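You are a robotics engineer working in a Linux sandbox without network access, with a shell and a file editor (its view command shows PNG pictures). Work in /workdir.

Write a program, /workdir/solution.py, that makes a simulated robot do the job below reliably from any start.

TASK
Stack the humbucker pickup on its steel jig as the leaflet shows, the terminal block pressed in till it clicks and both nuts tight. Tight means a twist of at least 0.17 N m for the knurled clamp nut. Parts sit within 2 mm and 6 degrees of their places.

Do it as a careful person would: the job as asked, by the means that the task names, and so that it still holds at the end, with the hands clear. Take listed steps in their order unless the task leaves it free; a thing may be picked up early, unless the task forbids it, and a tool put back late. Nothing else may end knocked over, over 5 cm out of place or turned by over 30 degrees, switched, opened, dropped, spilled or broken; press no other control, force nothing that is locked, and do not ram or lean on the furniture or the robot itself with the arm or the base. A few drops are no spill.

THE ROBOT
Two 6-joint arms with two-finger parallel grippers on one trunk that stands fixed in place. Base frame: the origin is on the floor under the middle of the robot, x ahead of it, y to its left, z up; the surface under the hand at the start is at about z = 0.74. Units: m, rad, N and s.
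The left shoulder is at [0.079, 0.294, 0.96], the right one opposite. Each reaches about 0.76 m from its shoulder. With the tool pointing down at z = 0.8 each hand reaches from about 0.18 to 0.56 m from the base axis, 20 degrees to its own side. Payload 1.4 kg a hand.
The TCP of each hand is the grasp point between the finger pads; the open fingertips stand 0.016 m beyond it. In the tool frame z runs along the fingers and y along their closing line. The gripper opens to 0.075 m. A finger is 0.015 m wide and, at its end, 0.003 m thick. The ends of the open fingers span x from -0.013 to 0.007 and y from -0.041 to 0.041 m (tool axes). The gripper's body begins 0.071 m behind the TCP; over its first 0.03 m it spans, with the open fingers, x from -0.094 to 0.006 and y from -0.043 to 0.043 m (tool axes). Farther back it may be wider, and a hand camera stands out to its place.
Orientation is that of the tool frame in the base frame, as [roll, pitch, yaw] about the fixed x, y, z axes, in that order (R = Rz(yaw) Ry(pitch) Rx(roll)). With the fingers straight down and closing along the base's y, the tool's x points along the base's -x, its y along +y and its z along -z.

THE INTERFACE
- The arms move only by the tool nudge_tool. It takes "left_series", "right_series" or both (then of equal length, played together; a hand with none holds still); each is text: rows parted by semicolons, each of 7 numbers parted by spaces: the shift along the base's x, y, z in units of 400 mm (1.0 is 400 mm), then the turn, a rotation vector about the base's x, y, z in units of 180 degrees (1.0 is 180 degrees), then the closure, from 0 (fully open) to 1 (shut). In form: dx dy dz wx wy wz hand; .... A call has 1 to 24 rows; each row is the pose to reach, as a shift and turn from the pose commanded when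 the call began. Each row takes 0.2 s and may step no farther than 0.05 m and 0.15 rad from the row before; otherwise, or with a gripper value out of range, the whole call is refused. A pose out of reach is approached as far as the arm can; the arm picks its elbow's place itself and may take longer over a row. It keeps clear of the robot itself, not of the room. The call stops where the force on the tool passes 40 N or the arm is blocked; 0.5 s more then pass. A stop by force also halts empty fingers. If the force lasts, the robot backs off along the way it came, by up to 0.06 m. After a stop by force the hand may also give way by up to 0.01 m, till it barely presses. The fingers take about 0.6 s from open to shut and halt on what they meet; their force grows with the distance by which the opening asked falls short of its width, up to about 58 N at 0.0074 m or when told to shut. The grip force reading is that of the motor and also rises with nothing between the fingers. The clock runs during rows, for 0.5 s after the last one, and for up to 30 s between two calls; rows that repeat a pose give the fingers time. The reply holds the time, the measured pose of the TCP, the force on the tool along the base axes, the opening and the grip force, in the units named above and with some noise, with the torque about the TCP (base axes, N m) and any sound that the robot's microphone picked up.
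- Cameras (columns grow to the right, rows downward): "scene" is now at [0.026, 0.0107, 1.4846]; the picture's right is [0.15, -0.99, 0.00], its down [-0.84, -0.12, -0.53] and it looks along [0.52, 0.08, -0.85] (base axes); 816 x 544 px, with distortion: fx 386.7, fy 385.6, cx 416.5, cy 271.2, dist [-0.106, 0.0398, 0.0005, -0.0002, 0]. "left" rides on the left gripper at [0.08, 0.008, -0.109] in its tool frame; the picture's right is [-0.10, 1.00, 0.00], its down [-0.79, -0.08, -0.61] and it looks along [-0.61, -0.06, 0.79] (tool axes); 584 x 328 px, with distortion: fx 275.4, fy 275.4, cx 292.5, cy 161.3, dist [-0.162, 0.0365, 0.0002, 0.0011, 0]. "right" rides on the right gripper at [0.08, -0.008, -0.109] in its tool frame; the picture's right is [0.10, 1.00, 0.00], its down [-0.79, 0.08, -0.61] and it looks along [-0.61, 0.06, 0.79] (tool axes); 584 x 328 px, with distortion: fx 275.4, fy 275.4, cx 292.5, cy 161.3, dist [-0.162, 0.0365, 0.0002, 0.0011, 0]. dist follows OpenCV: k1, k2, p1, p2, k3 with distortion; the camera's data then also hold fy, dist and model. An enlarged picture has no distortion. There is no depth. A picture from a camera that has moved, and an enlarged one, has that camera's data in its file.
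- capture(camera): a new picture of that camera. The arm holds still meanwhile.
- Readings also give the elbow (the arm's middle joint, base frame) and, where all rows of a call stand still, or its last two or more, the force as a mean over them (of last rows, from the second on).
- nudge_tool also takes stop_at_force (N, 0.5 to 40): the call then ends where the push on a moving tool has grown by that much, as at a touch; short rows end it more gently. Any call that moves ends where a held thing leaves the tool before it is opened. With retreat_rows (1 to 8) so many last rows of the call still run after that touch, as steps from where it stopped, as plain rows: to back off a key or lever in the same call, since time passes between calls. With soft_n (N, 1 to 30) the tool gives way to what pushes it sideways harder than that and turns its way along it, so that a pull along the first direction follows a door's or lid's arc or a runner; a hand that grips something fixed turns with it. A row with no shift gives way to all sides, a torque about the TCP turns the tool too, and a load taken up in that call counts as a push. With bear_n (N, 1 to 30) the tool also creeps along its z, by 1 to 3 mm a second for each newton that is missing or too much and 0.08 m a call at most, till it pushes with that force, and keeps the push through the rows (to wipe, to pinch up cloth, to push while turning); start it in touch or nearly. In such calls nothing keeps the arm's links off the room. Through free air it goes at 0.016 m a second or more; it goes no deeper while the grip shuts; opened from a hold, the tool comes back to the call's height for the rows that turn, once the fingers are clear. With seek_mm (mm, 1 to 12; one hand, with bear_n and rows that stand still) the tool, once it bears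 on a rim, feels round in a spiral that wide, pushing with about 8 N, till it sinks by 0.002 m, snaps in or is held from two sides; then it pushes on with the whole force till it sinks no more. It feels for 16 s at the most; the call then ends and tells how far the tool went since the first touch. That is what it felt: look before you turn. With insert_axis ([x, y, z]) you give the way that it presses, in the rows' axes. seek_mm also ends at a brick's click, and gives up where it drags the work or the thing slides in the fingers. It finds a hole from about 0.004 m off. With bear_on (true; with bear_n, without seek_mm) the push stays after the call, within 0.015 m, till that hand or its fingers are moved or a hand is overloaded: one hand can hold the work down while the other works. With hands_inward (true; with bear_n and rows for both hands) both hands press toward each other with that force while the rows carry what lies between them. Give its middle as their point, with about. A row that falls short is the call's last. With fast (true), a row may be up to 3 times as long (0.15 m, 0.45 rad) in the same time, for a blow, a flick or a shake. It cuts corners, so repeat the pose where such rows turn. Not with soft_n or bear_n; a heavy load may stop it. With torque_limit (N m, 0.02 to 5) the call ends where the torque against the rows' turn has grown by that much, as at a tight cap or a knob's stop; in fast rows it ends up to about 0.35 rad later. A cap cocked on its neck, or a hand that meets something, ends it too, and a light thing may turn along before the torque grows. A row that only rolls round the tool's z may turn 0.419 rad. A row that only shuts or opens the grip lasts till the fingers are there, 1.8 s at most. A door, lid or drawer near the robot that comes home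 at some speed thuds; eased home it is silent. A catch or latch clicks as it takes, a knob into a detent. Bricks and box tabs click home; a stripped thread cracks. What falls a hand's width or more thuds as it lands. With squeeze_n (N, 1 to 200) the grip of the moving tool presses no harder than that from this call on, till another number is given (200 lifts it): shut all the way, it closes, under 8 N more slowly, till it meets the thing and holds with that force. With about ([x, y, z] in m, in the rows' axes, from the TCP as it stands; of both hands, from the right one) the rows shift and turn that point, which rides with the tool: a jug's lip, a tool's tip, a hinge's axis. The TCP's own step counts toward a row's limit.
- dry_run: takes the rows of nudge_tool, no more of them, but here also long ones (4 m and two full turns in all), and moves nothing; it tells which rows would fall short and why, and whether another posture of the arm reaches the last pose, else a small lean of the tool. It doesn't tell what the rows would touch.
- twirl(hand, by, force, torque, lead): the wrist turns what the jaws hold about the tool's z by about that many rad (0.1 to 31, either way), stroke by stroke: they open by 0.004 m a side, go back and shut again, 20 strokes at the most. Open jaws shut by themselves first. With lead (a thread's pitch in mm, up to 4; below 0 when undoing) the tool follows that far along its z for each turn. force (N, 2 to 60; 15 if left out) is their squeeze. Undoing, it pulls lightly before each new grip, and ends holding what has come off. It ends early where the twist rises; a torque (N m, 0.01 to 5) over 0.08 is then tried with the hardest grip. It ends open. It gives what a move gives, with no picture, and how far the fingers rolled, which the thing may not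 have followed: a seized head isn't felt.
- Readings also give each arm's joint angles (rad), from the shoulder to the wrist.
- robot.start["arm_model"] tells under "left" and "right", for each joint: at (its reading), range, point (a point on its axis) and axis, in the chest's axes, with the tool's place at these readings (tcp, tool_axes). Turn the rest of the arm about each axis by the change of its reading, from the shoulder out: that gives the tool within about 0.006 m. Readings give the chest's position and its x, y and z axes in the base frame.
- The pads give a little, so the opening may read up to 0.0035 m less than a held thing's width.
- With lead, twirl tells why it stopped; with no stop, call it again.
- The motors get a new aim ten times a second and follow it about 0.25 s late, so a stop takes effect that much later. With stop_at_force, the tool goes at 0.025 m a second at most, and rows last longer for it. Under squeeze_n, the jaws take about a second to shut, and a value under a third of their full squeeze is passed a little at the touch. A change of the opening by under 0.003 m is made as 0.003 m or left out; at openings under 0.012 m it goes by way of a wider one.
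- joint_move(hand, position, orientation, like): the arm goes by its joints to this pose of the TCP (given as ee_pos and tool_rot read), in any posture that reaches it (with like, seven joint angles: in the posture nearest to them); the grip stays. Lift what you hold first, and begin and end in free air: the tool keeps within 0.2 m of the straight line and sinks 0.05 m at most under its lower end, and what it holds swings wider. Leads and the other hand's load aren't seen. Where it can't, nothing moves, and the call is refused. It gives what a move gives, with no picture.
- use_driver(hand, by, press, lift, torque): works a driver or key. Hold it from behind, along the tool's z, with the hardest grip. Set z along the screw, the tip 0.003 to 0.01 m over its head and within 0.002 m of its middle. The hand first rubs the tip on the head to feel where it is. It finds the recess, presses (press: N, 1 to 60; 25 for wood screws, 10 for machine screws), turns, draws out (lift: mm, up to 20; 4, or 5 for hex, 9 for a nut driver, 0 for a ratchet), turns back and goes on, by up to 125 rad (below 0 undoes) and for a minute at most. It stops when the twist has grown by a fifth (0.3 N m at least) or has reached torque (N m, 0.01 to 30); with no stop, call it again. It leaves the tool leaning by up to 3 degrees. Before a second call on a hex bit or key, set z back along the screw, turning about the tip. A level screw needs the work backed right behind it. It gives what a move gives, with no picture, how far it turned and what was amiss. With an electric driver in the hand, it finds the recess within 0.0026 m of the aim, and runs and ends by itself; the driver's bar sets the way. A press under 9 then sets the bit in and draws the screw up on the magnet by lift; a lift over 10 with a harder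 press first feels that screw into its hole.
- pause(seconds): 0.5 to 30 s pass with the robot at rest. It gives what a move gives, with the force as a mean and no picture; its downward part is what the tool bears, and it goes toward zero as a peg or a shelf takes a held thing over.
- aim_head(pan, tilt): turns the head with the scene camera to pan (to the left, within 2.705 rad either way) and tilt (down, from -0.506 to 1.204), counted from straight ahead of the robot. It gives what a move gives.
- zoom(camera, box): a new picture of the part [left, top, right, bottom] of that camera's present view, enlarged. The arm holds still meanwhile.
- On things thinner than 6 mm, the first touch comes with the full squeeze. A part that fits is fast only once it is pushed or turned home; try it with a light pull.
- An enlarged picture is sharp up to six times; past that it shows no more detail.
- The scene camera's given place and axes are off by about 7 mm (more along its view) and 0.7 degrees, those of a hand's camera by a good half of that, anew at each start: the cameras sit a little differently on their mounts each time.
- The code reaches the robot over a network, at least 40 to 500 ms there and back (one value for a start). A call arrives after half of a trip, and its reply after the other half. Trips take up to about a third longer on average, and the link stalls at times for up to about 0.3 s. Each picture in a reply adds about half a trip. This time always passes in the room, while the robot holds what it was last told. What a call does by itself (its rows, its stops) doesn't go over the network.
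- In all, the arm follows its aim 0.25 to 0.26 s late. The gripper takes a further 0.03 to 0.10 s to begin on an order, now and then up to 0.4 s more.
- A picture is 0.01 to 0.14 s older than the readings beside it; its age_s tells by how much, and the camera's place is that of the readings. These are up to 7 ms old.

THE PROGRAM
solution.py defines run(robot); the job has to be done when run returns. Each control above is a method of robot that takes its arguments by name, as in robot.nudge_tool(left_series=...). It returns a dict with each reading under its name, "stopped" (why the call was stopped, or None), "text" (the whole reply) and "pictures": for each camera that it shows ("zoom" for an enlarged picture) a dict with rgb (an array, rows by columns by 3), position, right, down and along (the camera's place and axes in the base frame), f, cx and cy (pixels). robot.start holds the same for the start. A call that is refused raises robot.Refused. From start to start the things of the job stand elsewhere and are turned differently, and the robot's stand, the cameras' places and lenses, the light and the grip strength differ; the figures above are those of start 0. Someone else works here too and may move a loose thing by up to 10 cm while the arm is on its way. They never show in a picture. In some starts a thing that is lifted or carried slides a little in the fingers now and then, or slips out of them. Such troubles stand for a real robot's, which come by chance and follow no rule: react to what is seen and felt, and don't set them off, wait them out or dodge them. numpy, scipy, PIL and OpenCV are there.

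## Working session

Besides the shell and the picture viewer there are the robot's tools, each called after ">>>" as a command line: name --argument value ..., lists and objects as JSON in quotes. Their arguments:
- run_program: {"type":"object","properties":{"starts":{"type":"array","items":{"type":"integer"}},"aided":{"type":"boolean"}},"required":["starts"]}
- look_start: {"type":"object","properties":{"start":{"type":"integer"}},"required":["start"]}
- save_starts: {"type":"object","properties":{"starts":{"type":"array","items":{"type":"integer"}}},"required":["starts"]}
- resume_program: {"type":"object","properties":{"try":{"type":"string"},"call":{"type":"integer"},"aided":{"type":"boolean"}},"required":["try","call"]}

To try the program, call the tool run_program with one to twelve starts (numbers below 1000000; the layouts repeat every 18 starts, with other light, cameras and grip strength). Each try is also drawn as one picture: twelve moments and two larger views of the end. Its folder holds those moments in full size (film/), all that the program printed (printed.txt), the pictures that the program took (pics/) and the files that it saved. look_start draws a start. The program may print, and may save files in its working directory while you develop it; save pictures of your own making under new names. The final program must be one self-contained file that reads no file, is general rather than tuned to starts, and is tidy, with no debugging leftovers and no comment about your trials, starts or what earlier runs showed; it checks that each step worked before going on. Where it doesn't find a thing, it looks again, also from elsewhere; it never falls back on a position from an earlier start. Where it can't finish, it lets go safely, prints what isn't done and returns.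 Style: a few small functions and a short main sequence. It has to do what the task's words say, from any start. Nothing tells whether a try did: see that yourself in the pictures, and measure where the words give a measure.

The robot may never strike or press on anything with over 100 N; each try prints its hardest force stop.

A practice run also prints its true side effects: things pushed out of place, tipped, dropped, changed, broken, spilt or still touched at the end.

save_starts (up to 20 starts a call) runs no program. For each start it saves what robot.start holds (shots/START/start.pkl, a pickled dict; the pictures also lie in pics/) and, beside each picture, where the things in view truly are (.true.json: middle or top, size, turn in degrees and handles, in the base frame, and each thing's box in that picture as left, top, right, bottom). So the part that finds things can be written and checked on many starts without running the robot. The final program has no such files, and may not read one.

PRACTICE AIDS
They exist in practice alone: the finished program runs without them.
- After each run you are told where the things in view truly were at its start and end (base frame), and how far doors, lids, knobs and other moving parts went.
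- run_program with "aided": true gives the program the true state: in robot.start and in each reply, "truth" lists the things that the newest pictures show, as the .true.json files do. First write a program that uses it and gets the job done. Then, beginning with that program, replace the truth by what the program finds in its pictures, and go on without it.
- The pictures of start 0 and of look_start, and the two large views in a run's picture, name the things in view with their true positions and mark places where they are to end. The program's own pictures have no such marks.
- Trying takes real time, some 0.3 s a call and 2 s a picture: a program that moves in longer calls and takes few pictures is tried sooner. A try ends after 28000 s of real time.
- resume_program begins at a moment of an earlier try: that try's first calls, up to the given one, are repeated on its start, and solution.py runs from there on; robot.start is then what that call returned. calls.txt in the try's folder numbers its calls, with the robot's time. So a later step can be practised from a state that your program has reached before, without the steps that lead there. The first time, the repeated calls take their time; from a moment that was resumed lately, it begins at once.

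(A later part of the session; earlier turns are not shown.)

```bash
cd /workdir/dev; cat p7_hand.py p8_nut.py
```

```text
# ---------------------------------------------------------------- taking, putting down and fitting parts

def is_long(part):
    return bool(part.shape.radius > 30)


def upward(T):
    """The way up that stays between the fingers, for each mm of height."""
    way = Z - T[2, 1] * T[:3, 1]
    return way / way[2]


def wide_look(arm, point, scene, reach=75):
    """A picture round a point that shows enough of the scene to tell where the hand is."""
    distances = sorted(body.shape.distance(apply(inv(body.T), point)) for body in scene if body.kind != "board")
    view = arm.look(around(point, max(reach, distances[2] + 45)), scene)
    if view.share < 0.45:
        shot(view, scene + arm.own(), "lost")   #D
        raise Trouble("the hand's camera doesn't show what it should")
    return view


def refit(view, bodies, others, shift=2.0, search=3):
    """Moves bodies as one over their support till they meet the picture; tells how well they do."""
    first = bodies[0]
    lift, lean = (0.5, 0.02) if abs(first.T[2, :3]).max() < 0.9999 else (0.05, 2e-4)
    motion, share = fit([view], bodies, others, pose(first.middle), [shift, shift, lift, lean, lean, shift / first.shape.radius], search)
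    for body in bodies:
        body.T = motion @ body.T
    return share


def seek(view, bodies, others, reach):
    """Like refit, for bodies that may have been pushed as far as the reach; they stay as they are if they aren't found."""
    best = 0, bodies
    for search, turn in [(4, 0)] + [(reach, turn * reach / 2 / max(bodies[0].shape.radius, 25)) for turn in (0, -1, 1, -2, 2)]:
        moved = [body.at(about(bodies[0].middle, turn * Z) @ body.T) for body in bodies]
        if (share := refit(view, moved, others, 3, search)) > best[0] + 0.03:
            best = share, moved
        if best[0] > 0.75:
            break
    for body, there in zip(bodies, best[1]) if best[0] > 0.5 else ():
        body.T = there.T
    return best[0]


def outlook(arm, point, distance, aside=0):
    """A pose so far from a point that shows it to the hand's camera, as steeply as the arm's reach allows."""
    yaw = np.arctan2(*(point - arm.base)[1::-1]) + aside
    poses = [pose(point, yaw * Z) @ pose(turn=(180 - tilt) * DEG * Y) @ pose(-distance * Z) for tilt in range(0, 56, 5)]
    return arm.above(poses[np.argmax(arm.margin(np.array(poses)).clip(None, 0.15))])


def sight(view, point):
    """A frame at a point, its z along the line of sight."""
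    along = unit(point - view.eye)
    right = unit(np.cross(view.T[:3, 1], along))
    return frame(point, right, np.cross(along, right), along)


def align(arm, view, bodies, others, point, depth=0.01):
    """Sets right, across the line of sight to a point, where the hand is; tells how well the bodies meet the picture."""
    spread = [1.5, 1.5, depth] + [depth / 100] * 3
    near_by, farther = (fit([view], bodies, others, sight(view, point), spread, search) for search in (1.5, 4.5))
    motion, share = farther if farther[1] > near_by[1] + 0.05 else near_by
    arm.correct(view, motion)
    return share


def widest_gap(ground, T, width):
    rise = ground.rise(T, width, 3).clip(0)
    return max(gap for gap in (3, 5, 7) if ground.rise(T, width, gap) <= rise + 0.5)


def touch_down(arm, ground, T, width, gap):
    """Lets the fingertips down on the ground, which tells their height better than a picture does."""
    arm.play(arm.shaken(arm.pressing(T, 3), 6))
    sunk, ray = ground.rise(arm.tool, width, gap) - 1.5, apply(arm.tool, PAD) - (arm.tool @ arm.mount)[:3, 3]
    say(f" touched {sunk:.1f}")   #D
    if abs(sunk) < 5.5:
        arm.error = arm.error + np.r_[ray * sunk / ray[2], 0, 0, 0]
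    arm.play([arm.aim_for(arm.tool)])


def pick(arm, world, part, T, grip, skew):
    """Takes a part with the tool at about pose T, after a good look at it."""
    handling, others = HANDLING[part.kind], without(world, part)
    ground, width, on_part = Ground(others), skewed(handling.widths[grip], skew), inv(part.T) @ T
    up, rise, gap = upward(T), ground.rise(T, width, 3) - 1, widest_gap(ground, T, width)
    hover = max(part.top[2] + 18 - apply(T, PAD)[2], rise + 15)
    arm.asked = min(OPEN, width + 2 * gap)
    arm.travel(pose(hover * up) @ T)
    view = wide_look(arm, part.middle, others, part.shape.radius + 45)
    room = np.clip(min(body.shape.distance(apply(inv(body.T), part.middle)) for body in others) - 10, 0, 14)
    seek(view, [part], others + arm.own(), 6 + room)
    for attempt in range(6):
        was = part.T   #D
        share = refit(view, [part], others + arm.own(), 1, 0)
        goal = pose(max(rise, 0) * up) @ part.T @ on_part
        miss = offset(goal, arm.tool)
        shot(view, world + arm.own(), "pick"); say(f" pick {getattr(view, 'share', 0):.2f} {share:.2f} tint {tint(view, part, others + arm.own()):.2f} {part.kind == 'pole' and round(tint(view, part, others + arm.own(), ['brass']), 2) or ''} part {f6(offset(was, part.T))} err {f6(arm.error)} miss {f6(miss)}")   #D
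        if share < 0.35 or tint(view, part, others + arm.own()) < 0.06:
            raise Missing("it is not where it was")
        if attempt and abs(miss[:3] @ goal[:3, 1]) < gap - 1 and norm(miss[:3] - miss[:3] @ goal[:3, 1] * goal[:3, 1]) < 1.5 + attempt / 2:
            break
        high = miss[2] > 4
        arm.go(goal, glide(arm.aim, arm.aim_for(pose(hover * up) @ goal), 15) if high else [], 8)
        if high and rise > -2:
            touch_down(arm, ground, goal, width, gap)
        view = arm.view(around(part.middle, part.shape.radius + 25))
        align(arm, view, [part], others + arm.own(), part.middle)
    else:
        raise Trouble("the fingers don't get round it")
    pad, across = apply(inv(arm.tool) @ part.T @ on_part, PAD), pose(turn=-skew * Z)[:3, :3] @ goal[:3, 1] @ arm.tool[:3, :3]
    squared = pose(-pad[1] * Y) @ about(pad, Rotation.align_vectors([Y], [across])[0].as_rotvec())
    held, arm.width = part.at(squared @ inv(arm.tool) @ part.T), handling.widths[grip]
    arm.grip(0, squeeze_n=200)
    say(f" closed {arm.opening:.1f} of {arm.width} force {arm.reply[arm.side + '_grasp_force']} moved {f6(offset(goal, arm.tool))}")   #D
    check_grip(arm)
    arm.held = held
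    arm.play(glide(arm.aim, pose(hover * up) @ arm.aim, 10))
    check_grip(arm)


def check_grip(arm):
    if not -4.5 < arm.opening - arm.width < 2:
        raise Trouble("it is not in the grip as it should be")


def check_hold(arm, view, others):
    """Measures how the part sits between the fingers, where it may have slid down or swung."""
    check_grip(arm)
    *hand, held = arm.own()
    pad, across = apply(arm.tool, PAD), arm.tool[:3, 1]
    up = unit(upward(arm.tool))
    pivot, best = frame(pad, np.cross(across, up), across, up), (0, np.eye(4))
    swings = (0, -5, 5, -10, 10, -16, 16, -24, 24) if is_long(held) else (0, -12, 12, -25, 25)
    for swing, down, spread in [(0, 0, 1)] + [(swing * DEG, down, 3) for down in (0, 5) for swing in swings]:
        motion = pose(-down * up) @ about(pad, swing * across)
        for search in (1 + spread, 0):
            step, share = fit([view], [held.at(motion @ held.T)], hand + others, pivot,
                              np.r_[0.3, 0.3, 1, 0.005, 0.03, 0.005] * [1, 1, spread, 1, spread, 1] * (1 + is_long(held)), search)
            motion = step @ motion
        if share > best[0] + 0.05:
            best = share, motion
        if best[0] > (0.75 if is_long(held) else 0.6):
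            break
    say(f"  hold {best[0]:.2f} {f6(offset(pivot, best[1] @ pivot))} tries {swing / DEG, down, spread}")   #D
    if best[0] < 0.25:
        shot(view, others + arm.own(), "badhold")   #D
        raise Trouble("it doesn't sit in the grip as it should")
    arm.held.T = inv(arm.tool) @ best[1] @ held.T


def close_look(arm, point, others):
    """Sets right, across the line of sight, where the hand is and how it holds the part."""
    check_grip(arm)
    depth = 0.3 if is_long(arm.held) else 0.01
    view = arm.view(around(point, arm.held.shape.radius + 16))
    if (share := align(arm, view, others, arm.own(), point, depth)) < 0.3:
        view = wide_look(arm, point, others, 100)
    *hand, held = arm.own()
    step, held_share = fit([view], [held], hand + others, sight(view, held.middle), [0.7, 0.7, depth, 0.005, 0.005, 0.02], 1.5)
    say(f"  close {share:.2f} hold {held_share:.2f} {f6(offset(held.T, step @ held.T))} err {f6(arm.error)}")   #D
    if held_share < (0.65 if is_long(held) else 0.45):
        check_hold(arm, view, others)
    else:
        arm.held.T = inv(arm.tool) @ step @ held.T
    shot(view, others + arm.own(), "close")   #D
    return view


def turn_to_suit(arm, ground, goal):
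    """Takes the held part as the one among its equal turns that is handiest to bring to the goal."""
    handling = HANDLING[arm.held.kind]
    costs = tool_costs(arm, ground, goal @ handling.equal @ inv(arm.held.T), arm.width, handling.drop + 6, 0)
    if np.isinf(costs.min()):
        raise Trouble("it can't be put there in this grip")
    arm.held.T = arm.held.T @ inv(handling.equal[costs.argmin()])


def let_go(arm, ground):
    """Opens the fingers as far as there is room and draws them off."""
    width = max(arm.width, arm.opening)
    arm.grip(width + 2 * widest_gap(ground, arm.tool, width))
    arm.held = None
    arm.play(glide(arm.aim, arm.aim_for(pose(28 * upward(arm.tool)) @ arm.tool), 8))


def put_by(arm, others, rest, checked=True):
    """Puts the held part down at a rest; returns the pose that it got."""
    ground = Ground(others)
    turn_to_suit(arm, ground, rest)
    arm.travel(pose(20 * Z) @ rest @ inv(arm.held.T))
    if checked:
        view = wide_look(arm, rest[:3, 3], others)
        check_hold(arm, view, others)
        shot(view, others + arm.own(), "rest")   #D
    T = rest @ inv(arm.held.T)
    T = pose((ground.rise(T, arm.width, 3) - 2).clip(0) * Z) @ T
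    arm.go(pose(2 * Z) @ T, mm=8)
    arm.play(arm.shaken(arm.pressing(T, 1.5), 6, 0.008))
    miss = offset(rest, arm.tool @ arm.held.T)
    say(f" rest err {f6(arm.error)} miss {f6(miss)}")   #D
    let_go(arm, ground)
    return pose(miss[:3] * [1, 1, 0]) @ rest


def stirred(arm, T, force, size):
    """Aims that press down at pose T while they spiral out to this size, and come back."""
    aim, middle = arm.pressing(T, force), apply(T @ arm.held.T, arm.held.shape.middle)
    twist = 0.004 if is_long(arm.held) else 0
    return [pose(r * np.array([np.cos(1.05 * i + size), np.sin(1.05 * i + size), 0])) @ about(middle, r * twist * np.sin(1.7 * i) * Z) @ aim
            for i, r in enumerate(np.r_[np.linspace(size - 1.5, size, 12), size / 2, 0])]


def approach(arm, others, stack, guide, at):
    """Brings the held part over its place, and has a good look at both."""
    goal = guide.T @ pose(at)
    turn_to_suit(arm, Ground(others), goal)
    arm.travel(goal @ pose((HANDLING[arm.held.kind].rim + 16) * Z) @ inv(arm.held.T))
    view = wide_look(arm, goal[:3, 3], others, 100)
    was = guide.T   #D
    share = seek(view, stack, without(others, *stack) + arm.own(), 12)
    shot(view, others + arm.own(), "wide"); say(f" wide {view.share:.2f} {share:.2f} stack {f6(offset(was, guide.T))} err {f6(arm.error)} miss {f6(offset(goal, arm.tool @ arm.held.T))}")   #D
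    if share < 0.5:
        raise Trouble("the jig is not where it was")
    check_hold(arm, view, others)


def enter(arm, others, rim, attempt):
    """Sets the held part on the rim of what guides it and stirs it there; tells how high over the rim it ends."""
    def miss():
        return offset(rim, arm.tool @ arm.held.T)

    for _ in range(4):
        arm.go(rim @ pose(5 * Z) @ inv(arm.held.T), mm=8)
        close_look(arm, rim[:3, 3], others)
        say(f" hover miss {f6(miss())}")   #D
        if norm(miss()[:2]) < 1.5 + attempt / 2 and norm(miss()[3:]) < 1.2 * DEG:
            break
    if norm(miss()[:2]) > 6 or norm(miss()[3:]) > 6 * DEG:
        raise Trouble("the hand doesn't get over the place")
    T = rim @ inv(arm.held.T)
    down = [arm.aim_for(pose(z * Z) @ T) for z in (3.5, 2, 0.5)] + [arm.pressing(T, force) for force in (1, 2)]
    for size in (3, 4.5, 6)[:2 + (attempt > 0)]:
        arm.play(down + stirred(arm, T, 3.2, size))
        down = []
        if miss()[2] > -5 or norm(miss()[:2]) > 4:
            close_look(arm, rim[:3, 3], others)
        say(f" stir {size} miss {f6(miss())}")   #D
        if miss()[2] < -HANDLING[arm.held.kind].sink:
            break
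    return miss()[2]


def engage(arm, others, goal, seat):
    """Brings the held part onto its posts, pins or hole and has it seated. Where it rests on the rim tells how to aim better."""
    handling, ground = HANDLING[arm.held.kind], Ground(others)
    rim = goal @ pose(handling.rim * Z)
    for attempt in range(6):
        height = enter(arm, others, rim, attempt)
        if height < -handling.sink and seat(arm, ground, goal):
            return
        ray = unit((arm.tool @ arm.mount - rim)[:3, 3])
        rim = pose(ray * (ray[2] * height * (abs(height) < 5) / (ray[2] ** 2 + 0.25) + (-1) ** attempt * attempt * (1 - ray[2] ** 2))) @ rim
    raise Trouble("it doesn't go in")


def lower(arm, ground, goal):
    """Slides the held part down its guide, as far as the fingers can follow, stirring it; tells whether it got there."""
    def height():
        return (arm.tool @ arm.held.T - goal)[2, 3]

    T = pose((arm.tool @ arm.held.T - goal)[:3, 3] * [1, 1, 0]) @ goal @ inv(arm.held.T)
    low, size = (ground.rise(T, arm.width, 3) - 1).clip(0), 2
    while height() > low + 1.5 and size < 7:
        before = height()
        depth = min(before - low + 5, 12)
        arm.play(stirred(arm, pose((before - depth + 5) * goal[:3, 2]) @ T, 2.2, size))
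        size = size + 1.5 if height() > before - 1.5 else 2
        say(f" lower to {low:.1f} miss {f6(offset(goal, arm.tool @ arm.held.T))}")   #D
    arm.play(arm.shaken(arm.pressing(pose(height() * goal[:3, 2]) @ T, 0.7), 6))
    return height() < low + 4.5


def press_home(arm, ground, goal):
    """Pushes the held block down, harder and harder; tells whether it clicks."""
    def clicked():
        return "snap" in arm.heard or "click" in arm.heard

    start, force = arm.tool, 3
    while not clicked() and force < 31 and norm(offset(start, arm.tool)[:3]) < 6 + 0.6 * force:
        force += 4
        arm.play([arm.pressing(arm.tool, force - short) for short in (3, 2, 1, 0, 0)])
        say(f" press {force} miss {f6(offset(goal, arm.tool @ arm.held.T))} F {arm.reply[arm.side + '_contact_force']}")   #D
    arm.play(glide(arm.aim, arm.pressing(start, 1), 12))
    return clicked()


def find_in_place(arm, part, others, stack):
    """How far a part stands above its place, which is its pose; None if it isn't seen there."""
    view = wide_look(arm, part.middle, others + [part], 100)
    refit(view, stack + [part], without(others, *stack) + arm.own(), 1, 1)
    view = arm.view(around(part.middle, part.shape.radius + 25))
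    align(arm, view, others, arm.own() + [part], part.middle)
    fits = [(*fit([view], [part.at(part.T @ pose(z * Z))], others + arm.own(), pose(part.middle), [0.1, 0.1, 1.5, 0.01, 0.01, 0.005], 0), z)
            for z in np.arange(0, HANDLING[part.kind].rim + 2, 2.0)]
    motion, share, z = max(fits, key=lambda found: found[1] - 0.004 * found[2])
    seen = part.at(motion @ part.T @ pose(z * Z))
    shot(view, others + [seen] + arm.own(), "placed"); say(f" placed {share:.2f} tint {tint(view, seen, others + arm.own()):.2f} off {f6(offset(part.T, seen.T))}", 1)   #D
    if share < 0.5 or tint(view, seen, others + arm.own()) < 0.12:
        return None
    height = (seen.T - part.T)[2, 3]
    if height < 2 and is_long(part):
        refit(view, [part], others + arm.own(), 0.3, 0)
    return height


def height_of(arm, part, others, stack):
    """How far a part stands above its place, looked for from where the hand is and then from elsewhere."""
    for aside in (None, 0.5, -0.5):
        if aside:
            arm.asked = OPEN
            arm.travel(outlook(arm, part.top, 50, aside))
        if (height := find_in_place(arm, part, others, stack)) is not None:
            return height
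    raise Trouble("it is not to be seen in its place")


# ---------------------------------------------------------------- screwing the nuts on

def sweep(arm, ground, T, nut):
    """The tool poses that the arm can turn through from pose T round the axis of a nut's pose: backward, and forward."""
    ways = [np.array([about(nut[:3, 3], sense * a * nut[:3, 2]) @ T for a in np.arange(0, 5.5, 0.125)]) for sense in (1, -1)]
    return [list(way[:np.argmin((arm.margin(way) > 0.08) & (ground.rise(way, 25, 7) < 3))]) for way in ways]


def stroke(arm, ground, nut):
    """The tool poses of a long forward stroke on a nut, with the wrist as nearly over it as may be."""
    yaw, strokes = np.arctan2(*(nut[:3, 3] - arm.base)[1::-1]), []
    for tilt in range(15, 51, 5):
        T = pose(apply(nut, 10 * Z), yaw * Z) @ pose(turn=(180 - tilt) * DEG * Y) @ pose(-PAD)
        back, forth = sweep(arm, ground, T, nut)
        strokes.append((min(len(back), 13) + min(len(forth), 13) - tilt / 5, back[12:0:-1] + forth[:13]))
    return max(strokes, key=lambda found: found[0])[1]


def start_thread(arm, ground, goal):
    """Turns the held nut back and then onto its thread; tells whether it withstands a light pull."""
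    nut = arm.tool @ arm.held.T
    back, forth = sweep(arm, ground, arm.tool, pose(nut[:3, 3] - goal[:3, 3]) @ goal)
    way = back + back[::-1] + forth
    for part in (back, back[::-1] + forth):
        arm.play([arm.pressing(T, 3) for T in part])
        say(f" thread {len(part)} miss {f6(offset(goal, arm.tool @ arm.held.T))} F {arm.reply[arm.side + '_contact_force']} M {arm.reply[arm.side + '_moment']}", 1)   #D
    close_look(arm, nut[:3, 3], arm.others)   #D
    say(f" seen {f6(offset(goal, arm.tool @ arm.held.T))}", 1)   #D
    T = arm.tool
    arm.play(arm.shaken(arm.pressing(T, -3), 6))
    rose = (arm.tool - T)[2, 3]
    say(f" pull {f6(offset(T, arm.tool))}", 1)   #D
    close_look(arm, nut[:3, 3], arm.others)   #D
    say(f" seen {f6(offset(goal, arm.tool @ arm.held.T))}", 1)   #D
    arm.play(arm.shaken(arm.pressing(T, 1.5), 6))
    say(f" back {f6(offset(T, arm.tool))}", 1)   #D
    return True


def nut_height(arm, nut, goal, others):
    """Looks at a nut between the open fingers; its pose is set right."""
    view = arm.view(around(nut.middle, 40))
    s = align(arm, view, others + [nut], arm.own(), nut.middle)
    motion, share = fit([view], [nut], others + arm.own(), nut.T, [0.15, 0.15, 1, 0.005, 0.005, 0.005], 1)
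    off = offset(goal, motion @ nut.T)
    nut.T = goal @ pose(off[2] * Z)
    shot(view, others + [nut] + arm.own(), "nut"); say(f"  nut {s:.2f} {share:.2f} h {off[2]:.2f} {f6(off)} err {f6(arm.error)}")   #D
    return off[2]


def tighten(arm, nut, goal, others):
    ground = Ground(others)
    way = stroke(arm, ground, nut.T)
    arm.asked = 39
    arm.travel(pose(25 * Z) @ way[0])
    wide_look(arm, nut.middle, others, 100)
    stops = 0
    for n in range(40):
        way = stroke(arm, ground, nut.T)
        for _ in range(3):
            arm.go(way[0], mm=8)
            height = nut_height(arm, nut, goal, others)
            if norm(offset(way[0], arm.tool)[:3]) < 3:
                break
        arm.grip(0, squeeze_n=12)
        r0, M0, w = arm.read, arm.reply[arm.side + '_moment'], arm.opening
        done = arm.play([arm.pressing(T, 1.5) for T in way[1:]], torque_limit=0.15)
        say(f" stroke {n} of {len(way)} h {height:.2f} w {w:.1f} {arm.opening:.1f} turned {turn_of(arm.read @ inv(r0))[2] / DEG:.0f} pad {f1(apply(arm.tool, PAD) - nut.T[:3, 3])} M {M0} {arm.reply[arm.side + '_moment']} F {arm.reply[arm.side + '_contact_force']}", n < 3 or not done)   #D
        if not done and height < 1.2 or height < 0.1 and (stops := stops + 1) > 2:
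            break
        arm.grip(39)
        at = np.argmin([norm(offset(T, arm.tool)[3:]) for T in way])
        arm.play([arm.aim_for(T) for T in way[at::-1]])
    arm.grip(39)
    at = np.argmin([norm(offset(T, arm.tool)[3:]) for T in way])
    arm.go(way[len(way) // 2], [arm.aim_for(T) for T in way[at:len(way) // 2:-1]])
    nut_height(arm, nut, goal, others)
    arm.go(way[len(way) // 2])
    arm.grip(0, squeeze_n=200)
    r0, a0 = arm.read, arm.aim
    for k in range(1, 16):
        a = 0.015 * k
        arm.play([about(apply(arm.aim @ inv(arm.tool) @ nut.T, 0 * Z), -0.005 * j * Z) @ arm.aim for j in (1, 2, 3, 3, 3)])
        say(f" twist {a / DEG:.1f} read {turn_of(arm.read @ inv(r0))[2] / DEG:.1f} M {arm.reply[arm.side + '_moment']} F {arm.reply[arm.side + '_contact_force']} {arm.heard}")   #D
    arm.grip(39)
    arm.play(glide(arm.aim, pose(28 * Z) @ arm.aim, 8))
```

```bash
cd /workdir/dev; cat p9_job.py dbg.py build.py ed.py calls.py show.py smoke.py
```

```text
# ---------------------------------------------------------------- the job

class Bench:
    """The robot and what it knows of the table: what is fixed, the jig with its stack, and the loose parts."""

    def __init__(self, robot):
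        self.robot, self.camera = robot, Camera(robot, "scene")
        self.arms = [Arm(robot, side) for side in ("left", "right")]
        self.fixed, self.stack, self.loose = [], [], []
        self.taken, self.missed, self.sure = None, [], False
        robot.aim_head(pan=0.1, tilt=0.98)
        self.eye = camera_pose(robot.capture(camera="scene")["pictures"]["scene"])

    @property
    def world(self):
        return self.fixed + self.stack + self.loose

    def goal(self, step):
        _, _, guide, at = STEPS[step]
        return self.stack[guide].T @ pose(at)

    def survey(self):
        """Finds everything anew, as the head sees it with the arms out of the way."""
        for arm in self.arms:
            arm.park()
        whole = self.camera.zoom(self.eye, [[x, y, MAT] for x in (300, 750) for y in (-450, 700)])
        if not len(patch := largest(green(whole.rgb), 3)):
            raise Trouble("the board is not to be seen")
        corners = whole.on_level(patch, MAT)
        view = Overview(self.camera, self.eye, (corners.min(0) + corners.max(0)) / 2 - 15 * X)
        if not (board := find_board(view)):
            raise Trouble("the board is not to be seen")
        self.fixed, self.loose = board + find_leaflet(view, board[0]), []
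        for body in self.fixed:
            view.explain(body, [])
        self.find_stack(view)
        self.find_loose(view)

    def find_stack(self, view):
        """Finds the jig with what is stacked on it; a bare jig is taken so that the plate's tab comes to the front."""
        if self.stack[1:]:
            share = seek(view, self.stack, self.fixed, 25)
            say(f"stack {share:.2f}", 1)   #D
            for body in self.stack:
                view.explain(body, near(self.world, body))
        elif found := find(view, self.fixed, "jig", 1):
            self.stack = [max((found[0].at(found[0].T @ turn) for turn in HALF_TURN), key=lambda jig: jig.T[0, 1])]
        else:
            raise Trouble("the jig is not to be seen")

    def find_loose(self, view):
        """Finds the parts that are still to be stacked and aren't known; where the hand has missed one, there is none."""
        lacking = Counter(step[:2] for step in STEPS[len(self.stack):]) - Counter((part.kind, part.colour) for part in self.loose)
        for kind in LOOKS:
            if count := sum(n for (of, _), n in lacking.items() if of == kind):
                missed = [part.middle for part in self.missed if part.kind == kind]
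                self.loose += find(view, self.world, kind, count, missed)
        say("survey " + " ".join(f"{b.kind[:2]}{b.colour[:1]}{getattr(b, 'score', 0):.2f}" for b in self.loose), 1); keep(view, self.world)   #D

    def look_round(self, arm):
        """Looks with a hand's camera for the parts that the head doesn't see, also on the stack."""
        middle = self.stack[0].middle + np.sign(arm.base[1]) * 100 * Y
        self.turn_to(arm)
        arm.asked = OPEN
        arm.travel(outlook(arm, middle, 220))
        wide_look(arm, middle, self.world, 300)
        view = Overview(arm.camera, arm.tool @ arm.mount, middle)
        for body in self.world + arm.own():
            view.explain(body, near(self.world, body), ("plate", "coil", "cover") if body in self.stack else ())
        self.find_loose(view)

    def get_bearings(self, arm):
        """Lets an arm find out where its camera and its hand truly are."""
        way = unit((self.fixed[0].middle - arm.base) * [1, 1, 0])
        spot = (arm.base + 360 * way) * [1, 1, 0] + 880 * Z
        self.turn_to(arm)
        arm.travel(pose(spot, np.arctan2(way[1], way[0]) * Z) @ pose(turn=175 * DEG * Y))
        arm.calibrate()
        view = wide_look(arm, spot + 110 * way - 130 * Z, self.world, 300)
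        arm.camera.white = white_of(view.rgb)
        for body in self.fixed[1:4] + self.stack + self.loose:
            if view.shows(view.project(body.corners)).all():
                refit(view, [body], near(self.world, body) + arm.own(), 1, 0)
        shot(view, self.world + arm.own(), "bearings"); say(f"bearings {arm.side} {view.share:.2f} {f6(arm.error)}")   #D

    def turn_to(self, arm):
        for other in without(self.arms, arm):
            other.park()

    def wanted(self):
        """The loose parts that would do for the next step; one that is stuck over its place goes first."""
        step = len(self.stack)
        for arm in [*self.arms, None]:
            if parts := [part for part in self.loose if (part.kind, part.colour) == STEPS[step][:2]]:
                return [part for part in parts if norm((part.T - self.goal(step))[:2, 3]) < 2] or parts
            if arm:
                self.look_round(arm)
        self.missed = []
        raise Trouble("it is not to be seen")

    def place(self):
        """Brings a part for the next step to its place, by way of the table where the first grip can't take it there."""
        step = len(self.stack)
        for _ in range(5):
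            plans = [plan(self.arms, self.world, part, self.goal(step)) for part in self.wanted()]
            cost, self.taken, arm, T, grip, skew, rest = min(plans, key=lambda move: move[0])
            say(f"{step} {self.taken.kind} {self.taken.colour} at {f1(self.taken.middle)} {arm.side} cost {cost:.0f} tilt {np.arctan2(-T[2, 0], -T[2, 2]) / DEG:.0f} skew {skew / DEG:.0f} rest {rest is not None and f1(rest[:3, 3])}", rest is not None or step in (1, 3, 5, 13, 14, 16, 17))   #D
            if np.isinf(cost):
                raise Trouble("there is no way to take it to its place")
            self.turn_to(arm)
            pick(arm, self.world, self.taken, T, grip, skew)
            self.missed = []
            if rest is not None:
                self.taken.T = put_by(arm, without(self.world, self.taken), rest)
                if leans(self.taken):
                    self.survey()
            elif self.fit_in(arm, self.taken, step):
                return
        raise Trouble("it doesn't get to its place")

    def fit_in(self, arm, part, step):
        """Puts the held part in its place, and sees whether it is there."""
        others, arm.heard = without(self.world, part), ""
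        arm.others = others   #D
        approach(arm, others, self.stack, self.stack[STEPS[step][2]], STEPS[step][3])
        try:
            engage(arm, others, self.goal(step), {"block": press_home, "nut": start_thread}.get(part.kind, lower))
        except Trouble:
            if arm.opening > 2:     # else it has slipped out, maybe into its place
                raise
        let_go(arm, Ground(others))
        part.T = self.goal(step)
        height = height_of(arm, part, others, self.stack)
        if height > 2:
            part.T = part.T @ pose(height * Z)
            if part.kind != "nut":
                return False
        self.loose.remove(part)
        self.stack.append(part)
        return True

    def screw_down(self):
        """Tightens the nut that has just been put on, with the arm that turns it best."""
        nut, goal = self.stack[-1], self.goal(len(self.stack) - 1)
        others = without(self.world, nut)
        arm = max(self.arms, key=lambda arm: len(stroke(arm, Ground(others), goal)) - arm.parked)
        self.turn_to(arm)
        tighten(arm, nut, goal, others)

    def free_hands(self):
        """Puts down whatever is still held, and draws the hands off."""
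        others = without(self.world, self.taken)
        ground = Ground(others)
        for arm in self.arms:
            if arm.held and arm.opening > 2:
                handling = HANDLING[arm.held.kind]
                poses = rests(self.fixed[0], ground, arm.held.kind, handling.rests) + [self.taken.T]
                costs = [tool_costs(arm, ground, T @ handling.equal @ inv(arm.held.T), arm.width, handling.drop + 6).min() for T in poses]
                put_by(arm, others, poses[np.argmin(costs[:-1] + [99])], False)
            elif arm.asked < OPEN and not arm.parked:
                let_go(arm, ground)
            arm.park()

    def insist(self, name, work, tries=8):
        """Does a piece of work; after any trouble it frees the hands, looks at everything anew and tries again."""
        for _ in range(tries):
            try:
                checkpoint(self, name)   #D
                if not self.sure:
                    self.free_hands()
                    self.survey()
                for arm in self.arms:
                    if not arm.errors:
                        self.get_bearings(arm)
                work()
            except (Trouble, self.robot.Refused) as trouble:
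                say(f"TROUBLE {name}: {trouble}", 1); self.count = getattr(self, "count", 0) + 1; assert self.count < 7   #D
                self.sure = False
                self.missed += [self.taken] * isinstance(trouble, Missing)
                for arm in self.arms:
                    arm.failures += [arm.tool] * (not arm.parked)
            else:
                self.sure = True
                for arm in self.arms:
                    arm.failures = []
                return True
        return False


def run(robot):
    robot = Tap(robot)   #D
    bench = restore(robot) or Bench(robot)
    try:
        if bench.stack and bench.stack[-1].kind == "nut" and bench.doing == "tighten":
            bench.insist("tighten", bench.screw_down)
        for kind, colour, *_ in STEPS[max(1, len(bench.stack)):STOP]:
            if not bench.insist(kind, bench.place) or kind == "nut" and not bench.insist("tighten", bench.screw_down):
                print("Not done", kind)
                break
        checkpoint(bench, "end")
        bench.free_hands()
    finally:
        save()


# ---------------------------------------------------------------- development only
import pickle, os, base64, zlib, time
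np.set_printoptions(suppress=True, precision=1, linewidth=220)
LOG, CALLS, SAID, STATES, KEPT, NOW = [], [0], [], {}, [], [0]
STOP, RESUME = %STOP%, %RESUME%
def f1(v): return "[" + " ".join(f"{x:.1f}" for x in v) + "]"
def f6(v): return f1(v[:3]) + f1(np.asarray(v[3:]) / DEG)
def say(text, loud=0):
    SAID.append(f"{CALLS[0]} {text}")
    if loud: print(SAID[-1] + (f" t{NOW[0]:.0f}" if text[0] != " " else ""))
class Tap:
    def __init__(self, robot): self.robot, self.start, self.Refused = robot, robot.start, robot.Refused
    def __getattr__(self, name):
        def call(**k):
            r = getattr(self.robot, name)(**k); CALLS[0] += 1; NOW[0] = r.get("t", NOW[0])
            LOG.append((name, k, {**r, "pictures": {c: {a: b for a, b in p.items() if a != "rgb"} for c, p in r.get("pictures", {}).items()}}))
            extra = [l for l in r["text"].split("\n") if l and not l.startswith(("left_", "right_", "chest", "head", "t:")) and "joints allow" not in l]
            if r.get("stopped") or r.get("heard") or "out of reach" in r["text"]:
                say(f"  ! {r.get('stopped') or extra} {r.get('heard', '')}"[:170], 1)
            return r
        return call
SEEN = []
def rows_of(bodies): return [(b.kind, b.T.copy(), b.shape.solids if b.kind == "leaflet" else [k for k, v in FINGERS.items() if v is b.shape], b.colour) for b in bodies]
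def bodies_of(rows): return [Body(k, T, Shape(s, step=20) if k == "leaflet" else FINGERS[s[0]] if s else None, c) for k, T, s, c in rows]
def shot(view, bodies, label=""): SEEN.append((CALLS[0], label, view.T.copy(), rows_of(bodies)))
def keep(view, bodies): KEPT.append((CALLS[0], cv2.imencode(".jpg", view.rgb)[1], view.f, view.centre, view.T, rows_of(bodies)))
def fields(thing): return {k: v for k, v in vars(thing).items() if k not in ("robot", "camera", "reply", "arms", "fixed", "stack", "loose", "held", "taken", "missed", "others")}
def checkpoint(bench, name):
    bench.doing = name
    STATES[CALLS[0]] = pickle.dumps((CALLS[0], fields(bench), fields(bench.camera), [rows_of(b) for b in (bench.fixed, bench.stack, bench.loose)],
                                     [(fields(a), fields(a.camera), rows_of([a.held] if a.held else [])) for a in bench.arms]))
    say(f"checkpoint {len(bench.stack)} {name}")
def restore(robot):
    if not RESUME: return None
    def made(cls, d): thing = cls.__new__(cls); vars(thing).update(d, robot=robot); return thing
    states = pickle.loads(zlib.decompress(base64.b64decode(RESUME)))
    CALLS[0], d, cam, groups, arms = pickle.loads(states[0]); LOG.extend([("old", {}, {})] * CALLS[0])
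    bench = made(Bench, d); bench.camera = made(Camera, cam); bench.fixed, bench.stack, bench.loose = map(bodies_of, groups); bench.arms, bench.taken, bench.missed, bench.doing, bench.count = [], None, [], getattr(bench, "doing", ""), 0
    for d, cam, held in arms:
        arm = made(Arm, {"failures": [], **d}); arm.camera, arm.held = made(Camera, cam), (bodies_of(held) + [None])[0]; bench.arms.append(arm)
    return bench
def save():
    pickle.dump((LOG, SEEN, STATES, KEPT), open("log.pkl", "wb")); open("said.txt", "w").write("\n".join(SAID) + "\n")
# build.py [final] [stop=N] [from=RUN:CALL] [extra pieces...]
import sys,pickle,glob,base64,zlib,re
args=sys.argv[1:]; opt=dict(a.split('=') for a in args if '=' in a); extra=[a for a in args if '=' not in a and a!='final']
src=''.join(open(f).read() for f in sorted(glob.glob('/workdir/dev/p[0-9]_*.py')))
if 'final' in args:
    src=''.join(l for l in src.splitlines(True) if not l.rstrip().endswith('#D'))
else:
    resume=''
    if 'from' in opt:
        r,n=opt['from'].split(':'); S=pickle.load(open(sorted(glob.glob(f'/workdir/runs/{r}*'))[0]+'/log.pkl','rb'))[2]
        resume=base64.b64encode(zlib.compress(pickle.dumps([S[int(n)]]))).decode()
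    src+=open('/workdir/dev/dbg.py').read().replace('%STOP%',opt.get('stop','99')).replace('%RESUME%',repr(resume))
    src+=''.join(open(f'/workdir/dev/{p}.py').read() for p in extra)
compile(src,'s','exec'); open('/workdir/solution.py','w').write(src); print(len(src.split('\n')),'lines')
def ed(f,*pairs):
    s=open(f'/workdir/dev/{f}.py').read()
    for a,b in zip(pairs[::2],pairs[1::2]):
        if isinstance(a,tuple):
            i=s.index(a[0]); j=s.index(a[1],i) if a[1] else len(s); s=s[:i]+b+s[j:]
        else:
            assert s.count(a)==1,(s.count(a),a); s=s.replace(a,b)
    open(f'/workdir/dev/{f}.py','w').write(s)
from lib import *
import sys
d=rundir(sys.argv[1]); LOG=pickle.load(open(d+'/log.pkl','rb'))[0]; a,b=map(int,sys.argv[2].split('-'))
for n in range(a,min(b,len(LOG))+1):
    name,k,r=LOG[n-1]
    if name!='nudge_tool': continue
    s='left' if 'left_series' in k else 'right'; last=np.array(k[s+'_series'].split(';')[-1].split(),float)
    print(n,s[0],f"{r['t']:.1f}",'cmd',f1(last[:3]*400),'pos',f1(1000*np.array(r[s+'_ee_pos'])),'F',r[s+'_contact_force'],'M',r[s+'_moment'],'q',np.round(r[s+'_joint angles'],2).tolist(),f"w{1000*r[s+'_gripper_width']:.1f}",r['stopped'] or '')
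# show.py [x1.4] [raw] RUN sel sel.. RUN sel.. : overlays of the recorded looks
from lib import *
import sys,os; os.system("rm -f /tmp/a.png")
args=sys.argv[1:]; raw='raw' in args; args=[a for a in args if a!='raw']; k=1; groups=[]; ims=[]
for a in args:
    if a[0]=='x': k=float(a[1:])
    elif '_start' in a: groups.append((a,[]))
    else: groups[-1][1].append(a)
def want(n,label,args):
    for a in args:
        if '-' in a and a[0].isdigit():
            lo,hi=map(int,a.split('-'))
            if lo<=n<=hi: return True
        elif a==str(n) or (not a.isdigit() and a in label): return True
    return not args
for r,sel in groups:
    d=rundir(r); LOG,SEEN,STATES,KEPT=pickle.load(open(d+'/log.pkl','rb'))
    for n,label,T,rows in {n:(n,l,T,r) for n,l,T,r in SEEN}.values():
        if not want(n,label,sel): continue
        v=View(picture(d,n,LOG),T); im=draw(v,[] if raw else bodies_of(rows),k=k)
        if im.shape[1]<600*k: im=np.ascontiguousarray(im[::-1,::-1])
        else: im=cv2.resize(im,None,fx=.715,fy=.715,interpolation=cv2.INTER_AREA)
        cv2.putText(im,f'{r[9:]}: {n} {label}',(4,14),0,.5,(255,255,0),1,cv2.LINE_AA); ims.append(im)
print(len(ims)); sheet(ims[:12],min(len(ims),3 if k==1 else 2 if k<2 else 1),'/tmp/a.png')
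# runs solution.py against a kinematic fake with all vision stubbed: catches plain programming errors
import sys,pickle,numpy as np,cv2
from lib import rundir
src=open('/workdir/solution.py').read(); G={'__name__':'s'}; exec(compile(src,'solution.py','exec'),G); globals().update({k:v for k,v in G.items() if not k.startswith('__')})
start=pickle.load(open('/workdir/shots/0/start.pkl','rb')); layout=sys.argv[1]; rng=np.random.default_rng(int(sys.argv[2]) if sys.argv[2:] else 0); flaky=float(sys.argv[3]) if sys.argv[3:] else 0
class Refused(Exception): pass
class R:
    Refused=Refused; start=start
    def __init__(s):
        s.T={a:pose(1000*np.array(start[a+'_ee_pos']))@frame((0,0,0),*Rotation.from_euler('xyz',start[a+'_tool_rot']).as_matrix().T) for a in('left','right')}; s.w={'left':75,'right':75}; s.t=0; s.n=0
    def reply(s,**k):
        r={'stopped':None,'text':'','t':s.t,'heard':'snap'*(s.n%40==0),**k}; s.n+=1
        for a,T in s.T.items(): r.update({a+'_ee_pos':T[:3,3]/1000,a+'_tool_rot':Rotation.from_matrix(T[:3,:3]).as_euler('xyz'),a+'_gripper_width':s.w[a]/1000,a+'_grasp_force':0,a+'_contact_force':[0,0,0],a+'_moment':[0,0,0]})
        return r
    def nudge_tool(s,**k):
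        a='left' if 'left_series' in k else 'right'; rows=np.array([r.split() for r in k[a+'_series'].split(';')],float); assert len(rows)<=24
        P=[s.T[a]]+[shifted(s.T[a],r[:6]*np.repeat([400,np.pi],3)) for r in rows]
        for p,q in zip(P,P[1:]): d=offset(p,q); assert norm(d[:3])<50 and norm(d[3:])<.15,d
        s.T[a]=P[-1]; s.t+=.2*len(rows)+.8; arm=[x for x in B[0].arms if x.side==a][0]; s.w[a]=max(75*(1-rows[-1,6]),arm.width*(rows[-1,6]==1))
        if 'torque_limit' in k and rng.random()<.3: return s.reply(stopped='the torque has grown')
        return s.reply()
    def aim_head(s,**k): return s.reply()
    def pause(s,**k): return s.reply()
    def capture(s,camera): return s.reply(pictures=start['pictures'])
    def zoom(s,camera,box): p=start['pictures'][camera]; return s.reply(pictures={'zoom':p})
B=[]; init=Bench.__init__
def i2(s,r): B.append(s); init(s,r)
Bench.__init__=i2
def survey(s):
    for a in s.arms: a.park()
    W=[Body(k,T,Shape(c,step=20)) if k=='leaflet' else Body(k,T,colour=c) for k,T,c in pickle.load(open(f'/workdir/dev/worlds/w{layout}.pkl','rb'))]
    s.fixed=W[:5]; s.stack=s.stack or W[5:6]; s.loose=s.loose or W[6:]
Bench.survey=survey
G['fit']=lambda *a,**k:(np.eye(4),0.9 if rng.random()>flaky else 0.2); G['tint']=lambda *a:.9; G['white_of']=lambda r:215; G['save']=lambda:0; Arm.calibrate=lambda s:0
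G['checkpoint']=lambda *a:0
look=Arm.look
def l2(s,*a):
    v=look(s,*a); s.sag*=0; return v
Arm.look=l2
G['run'](R())
```

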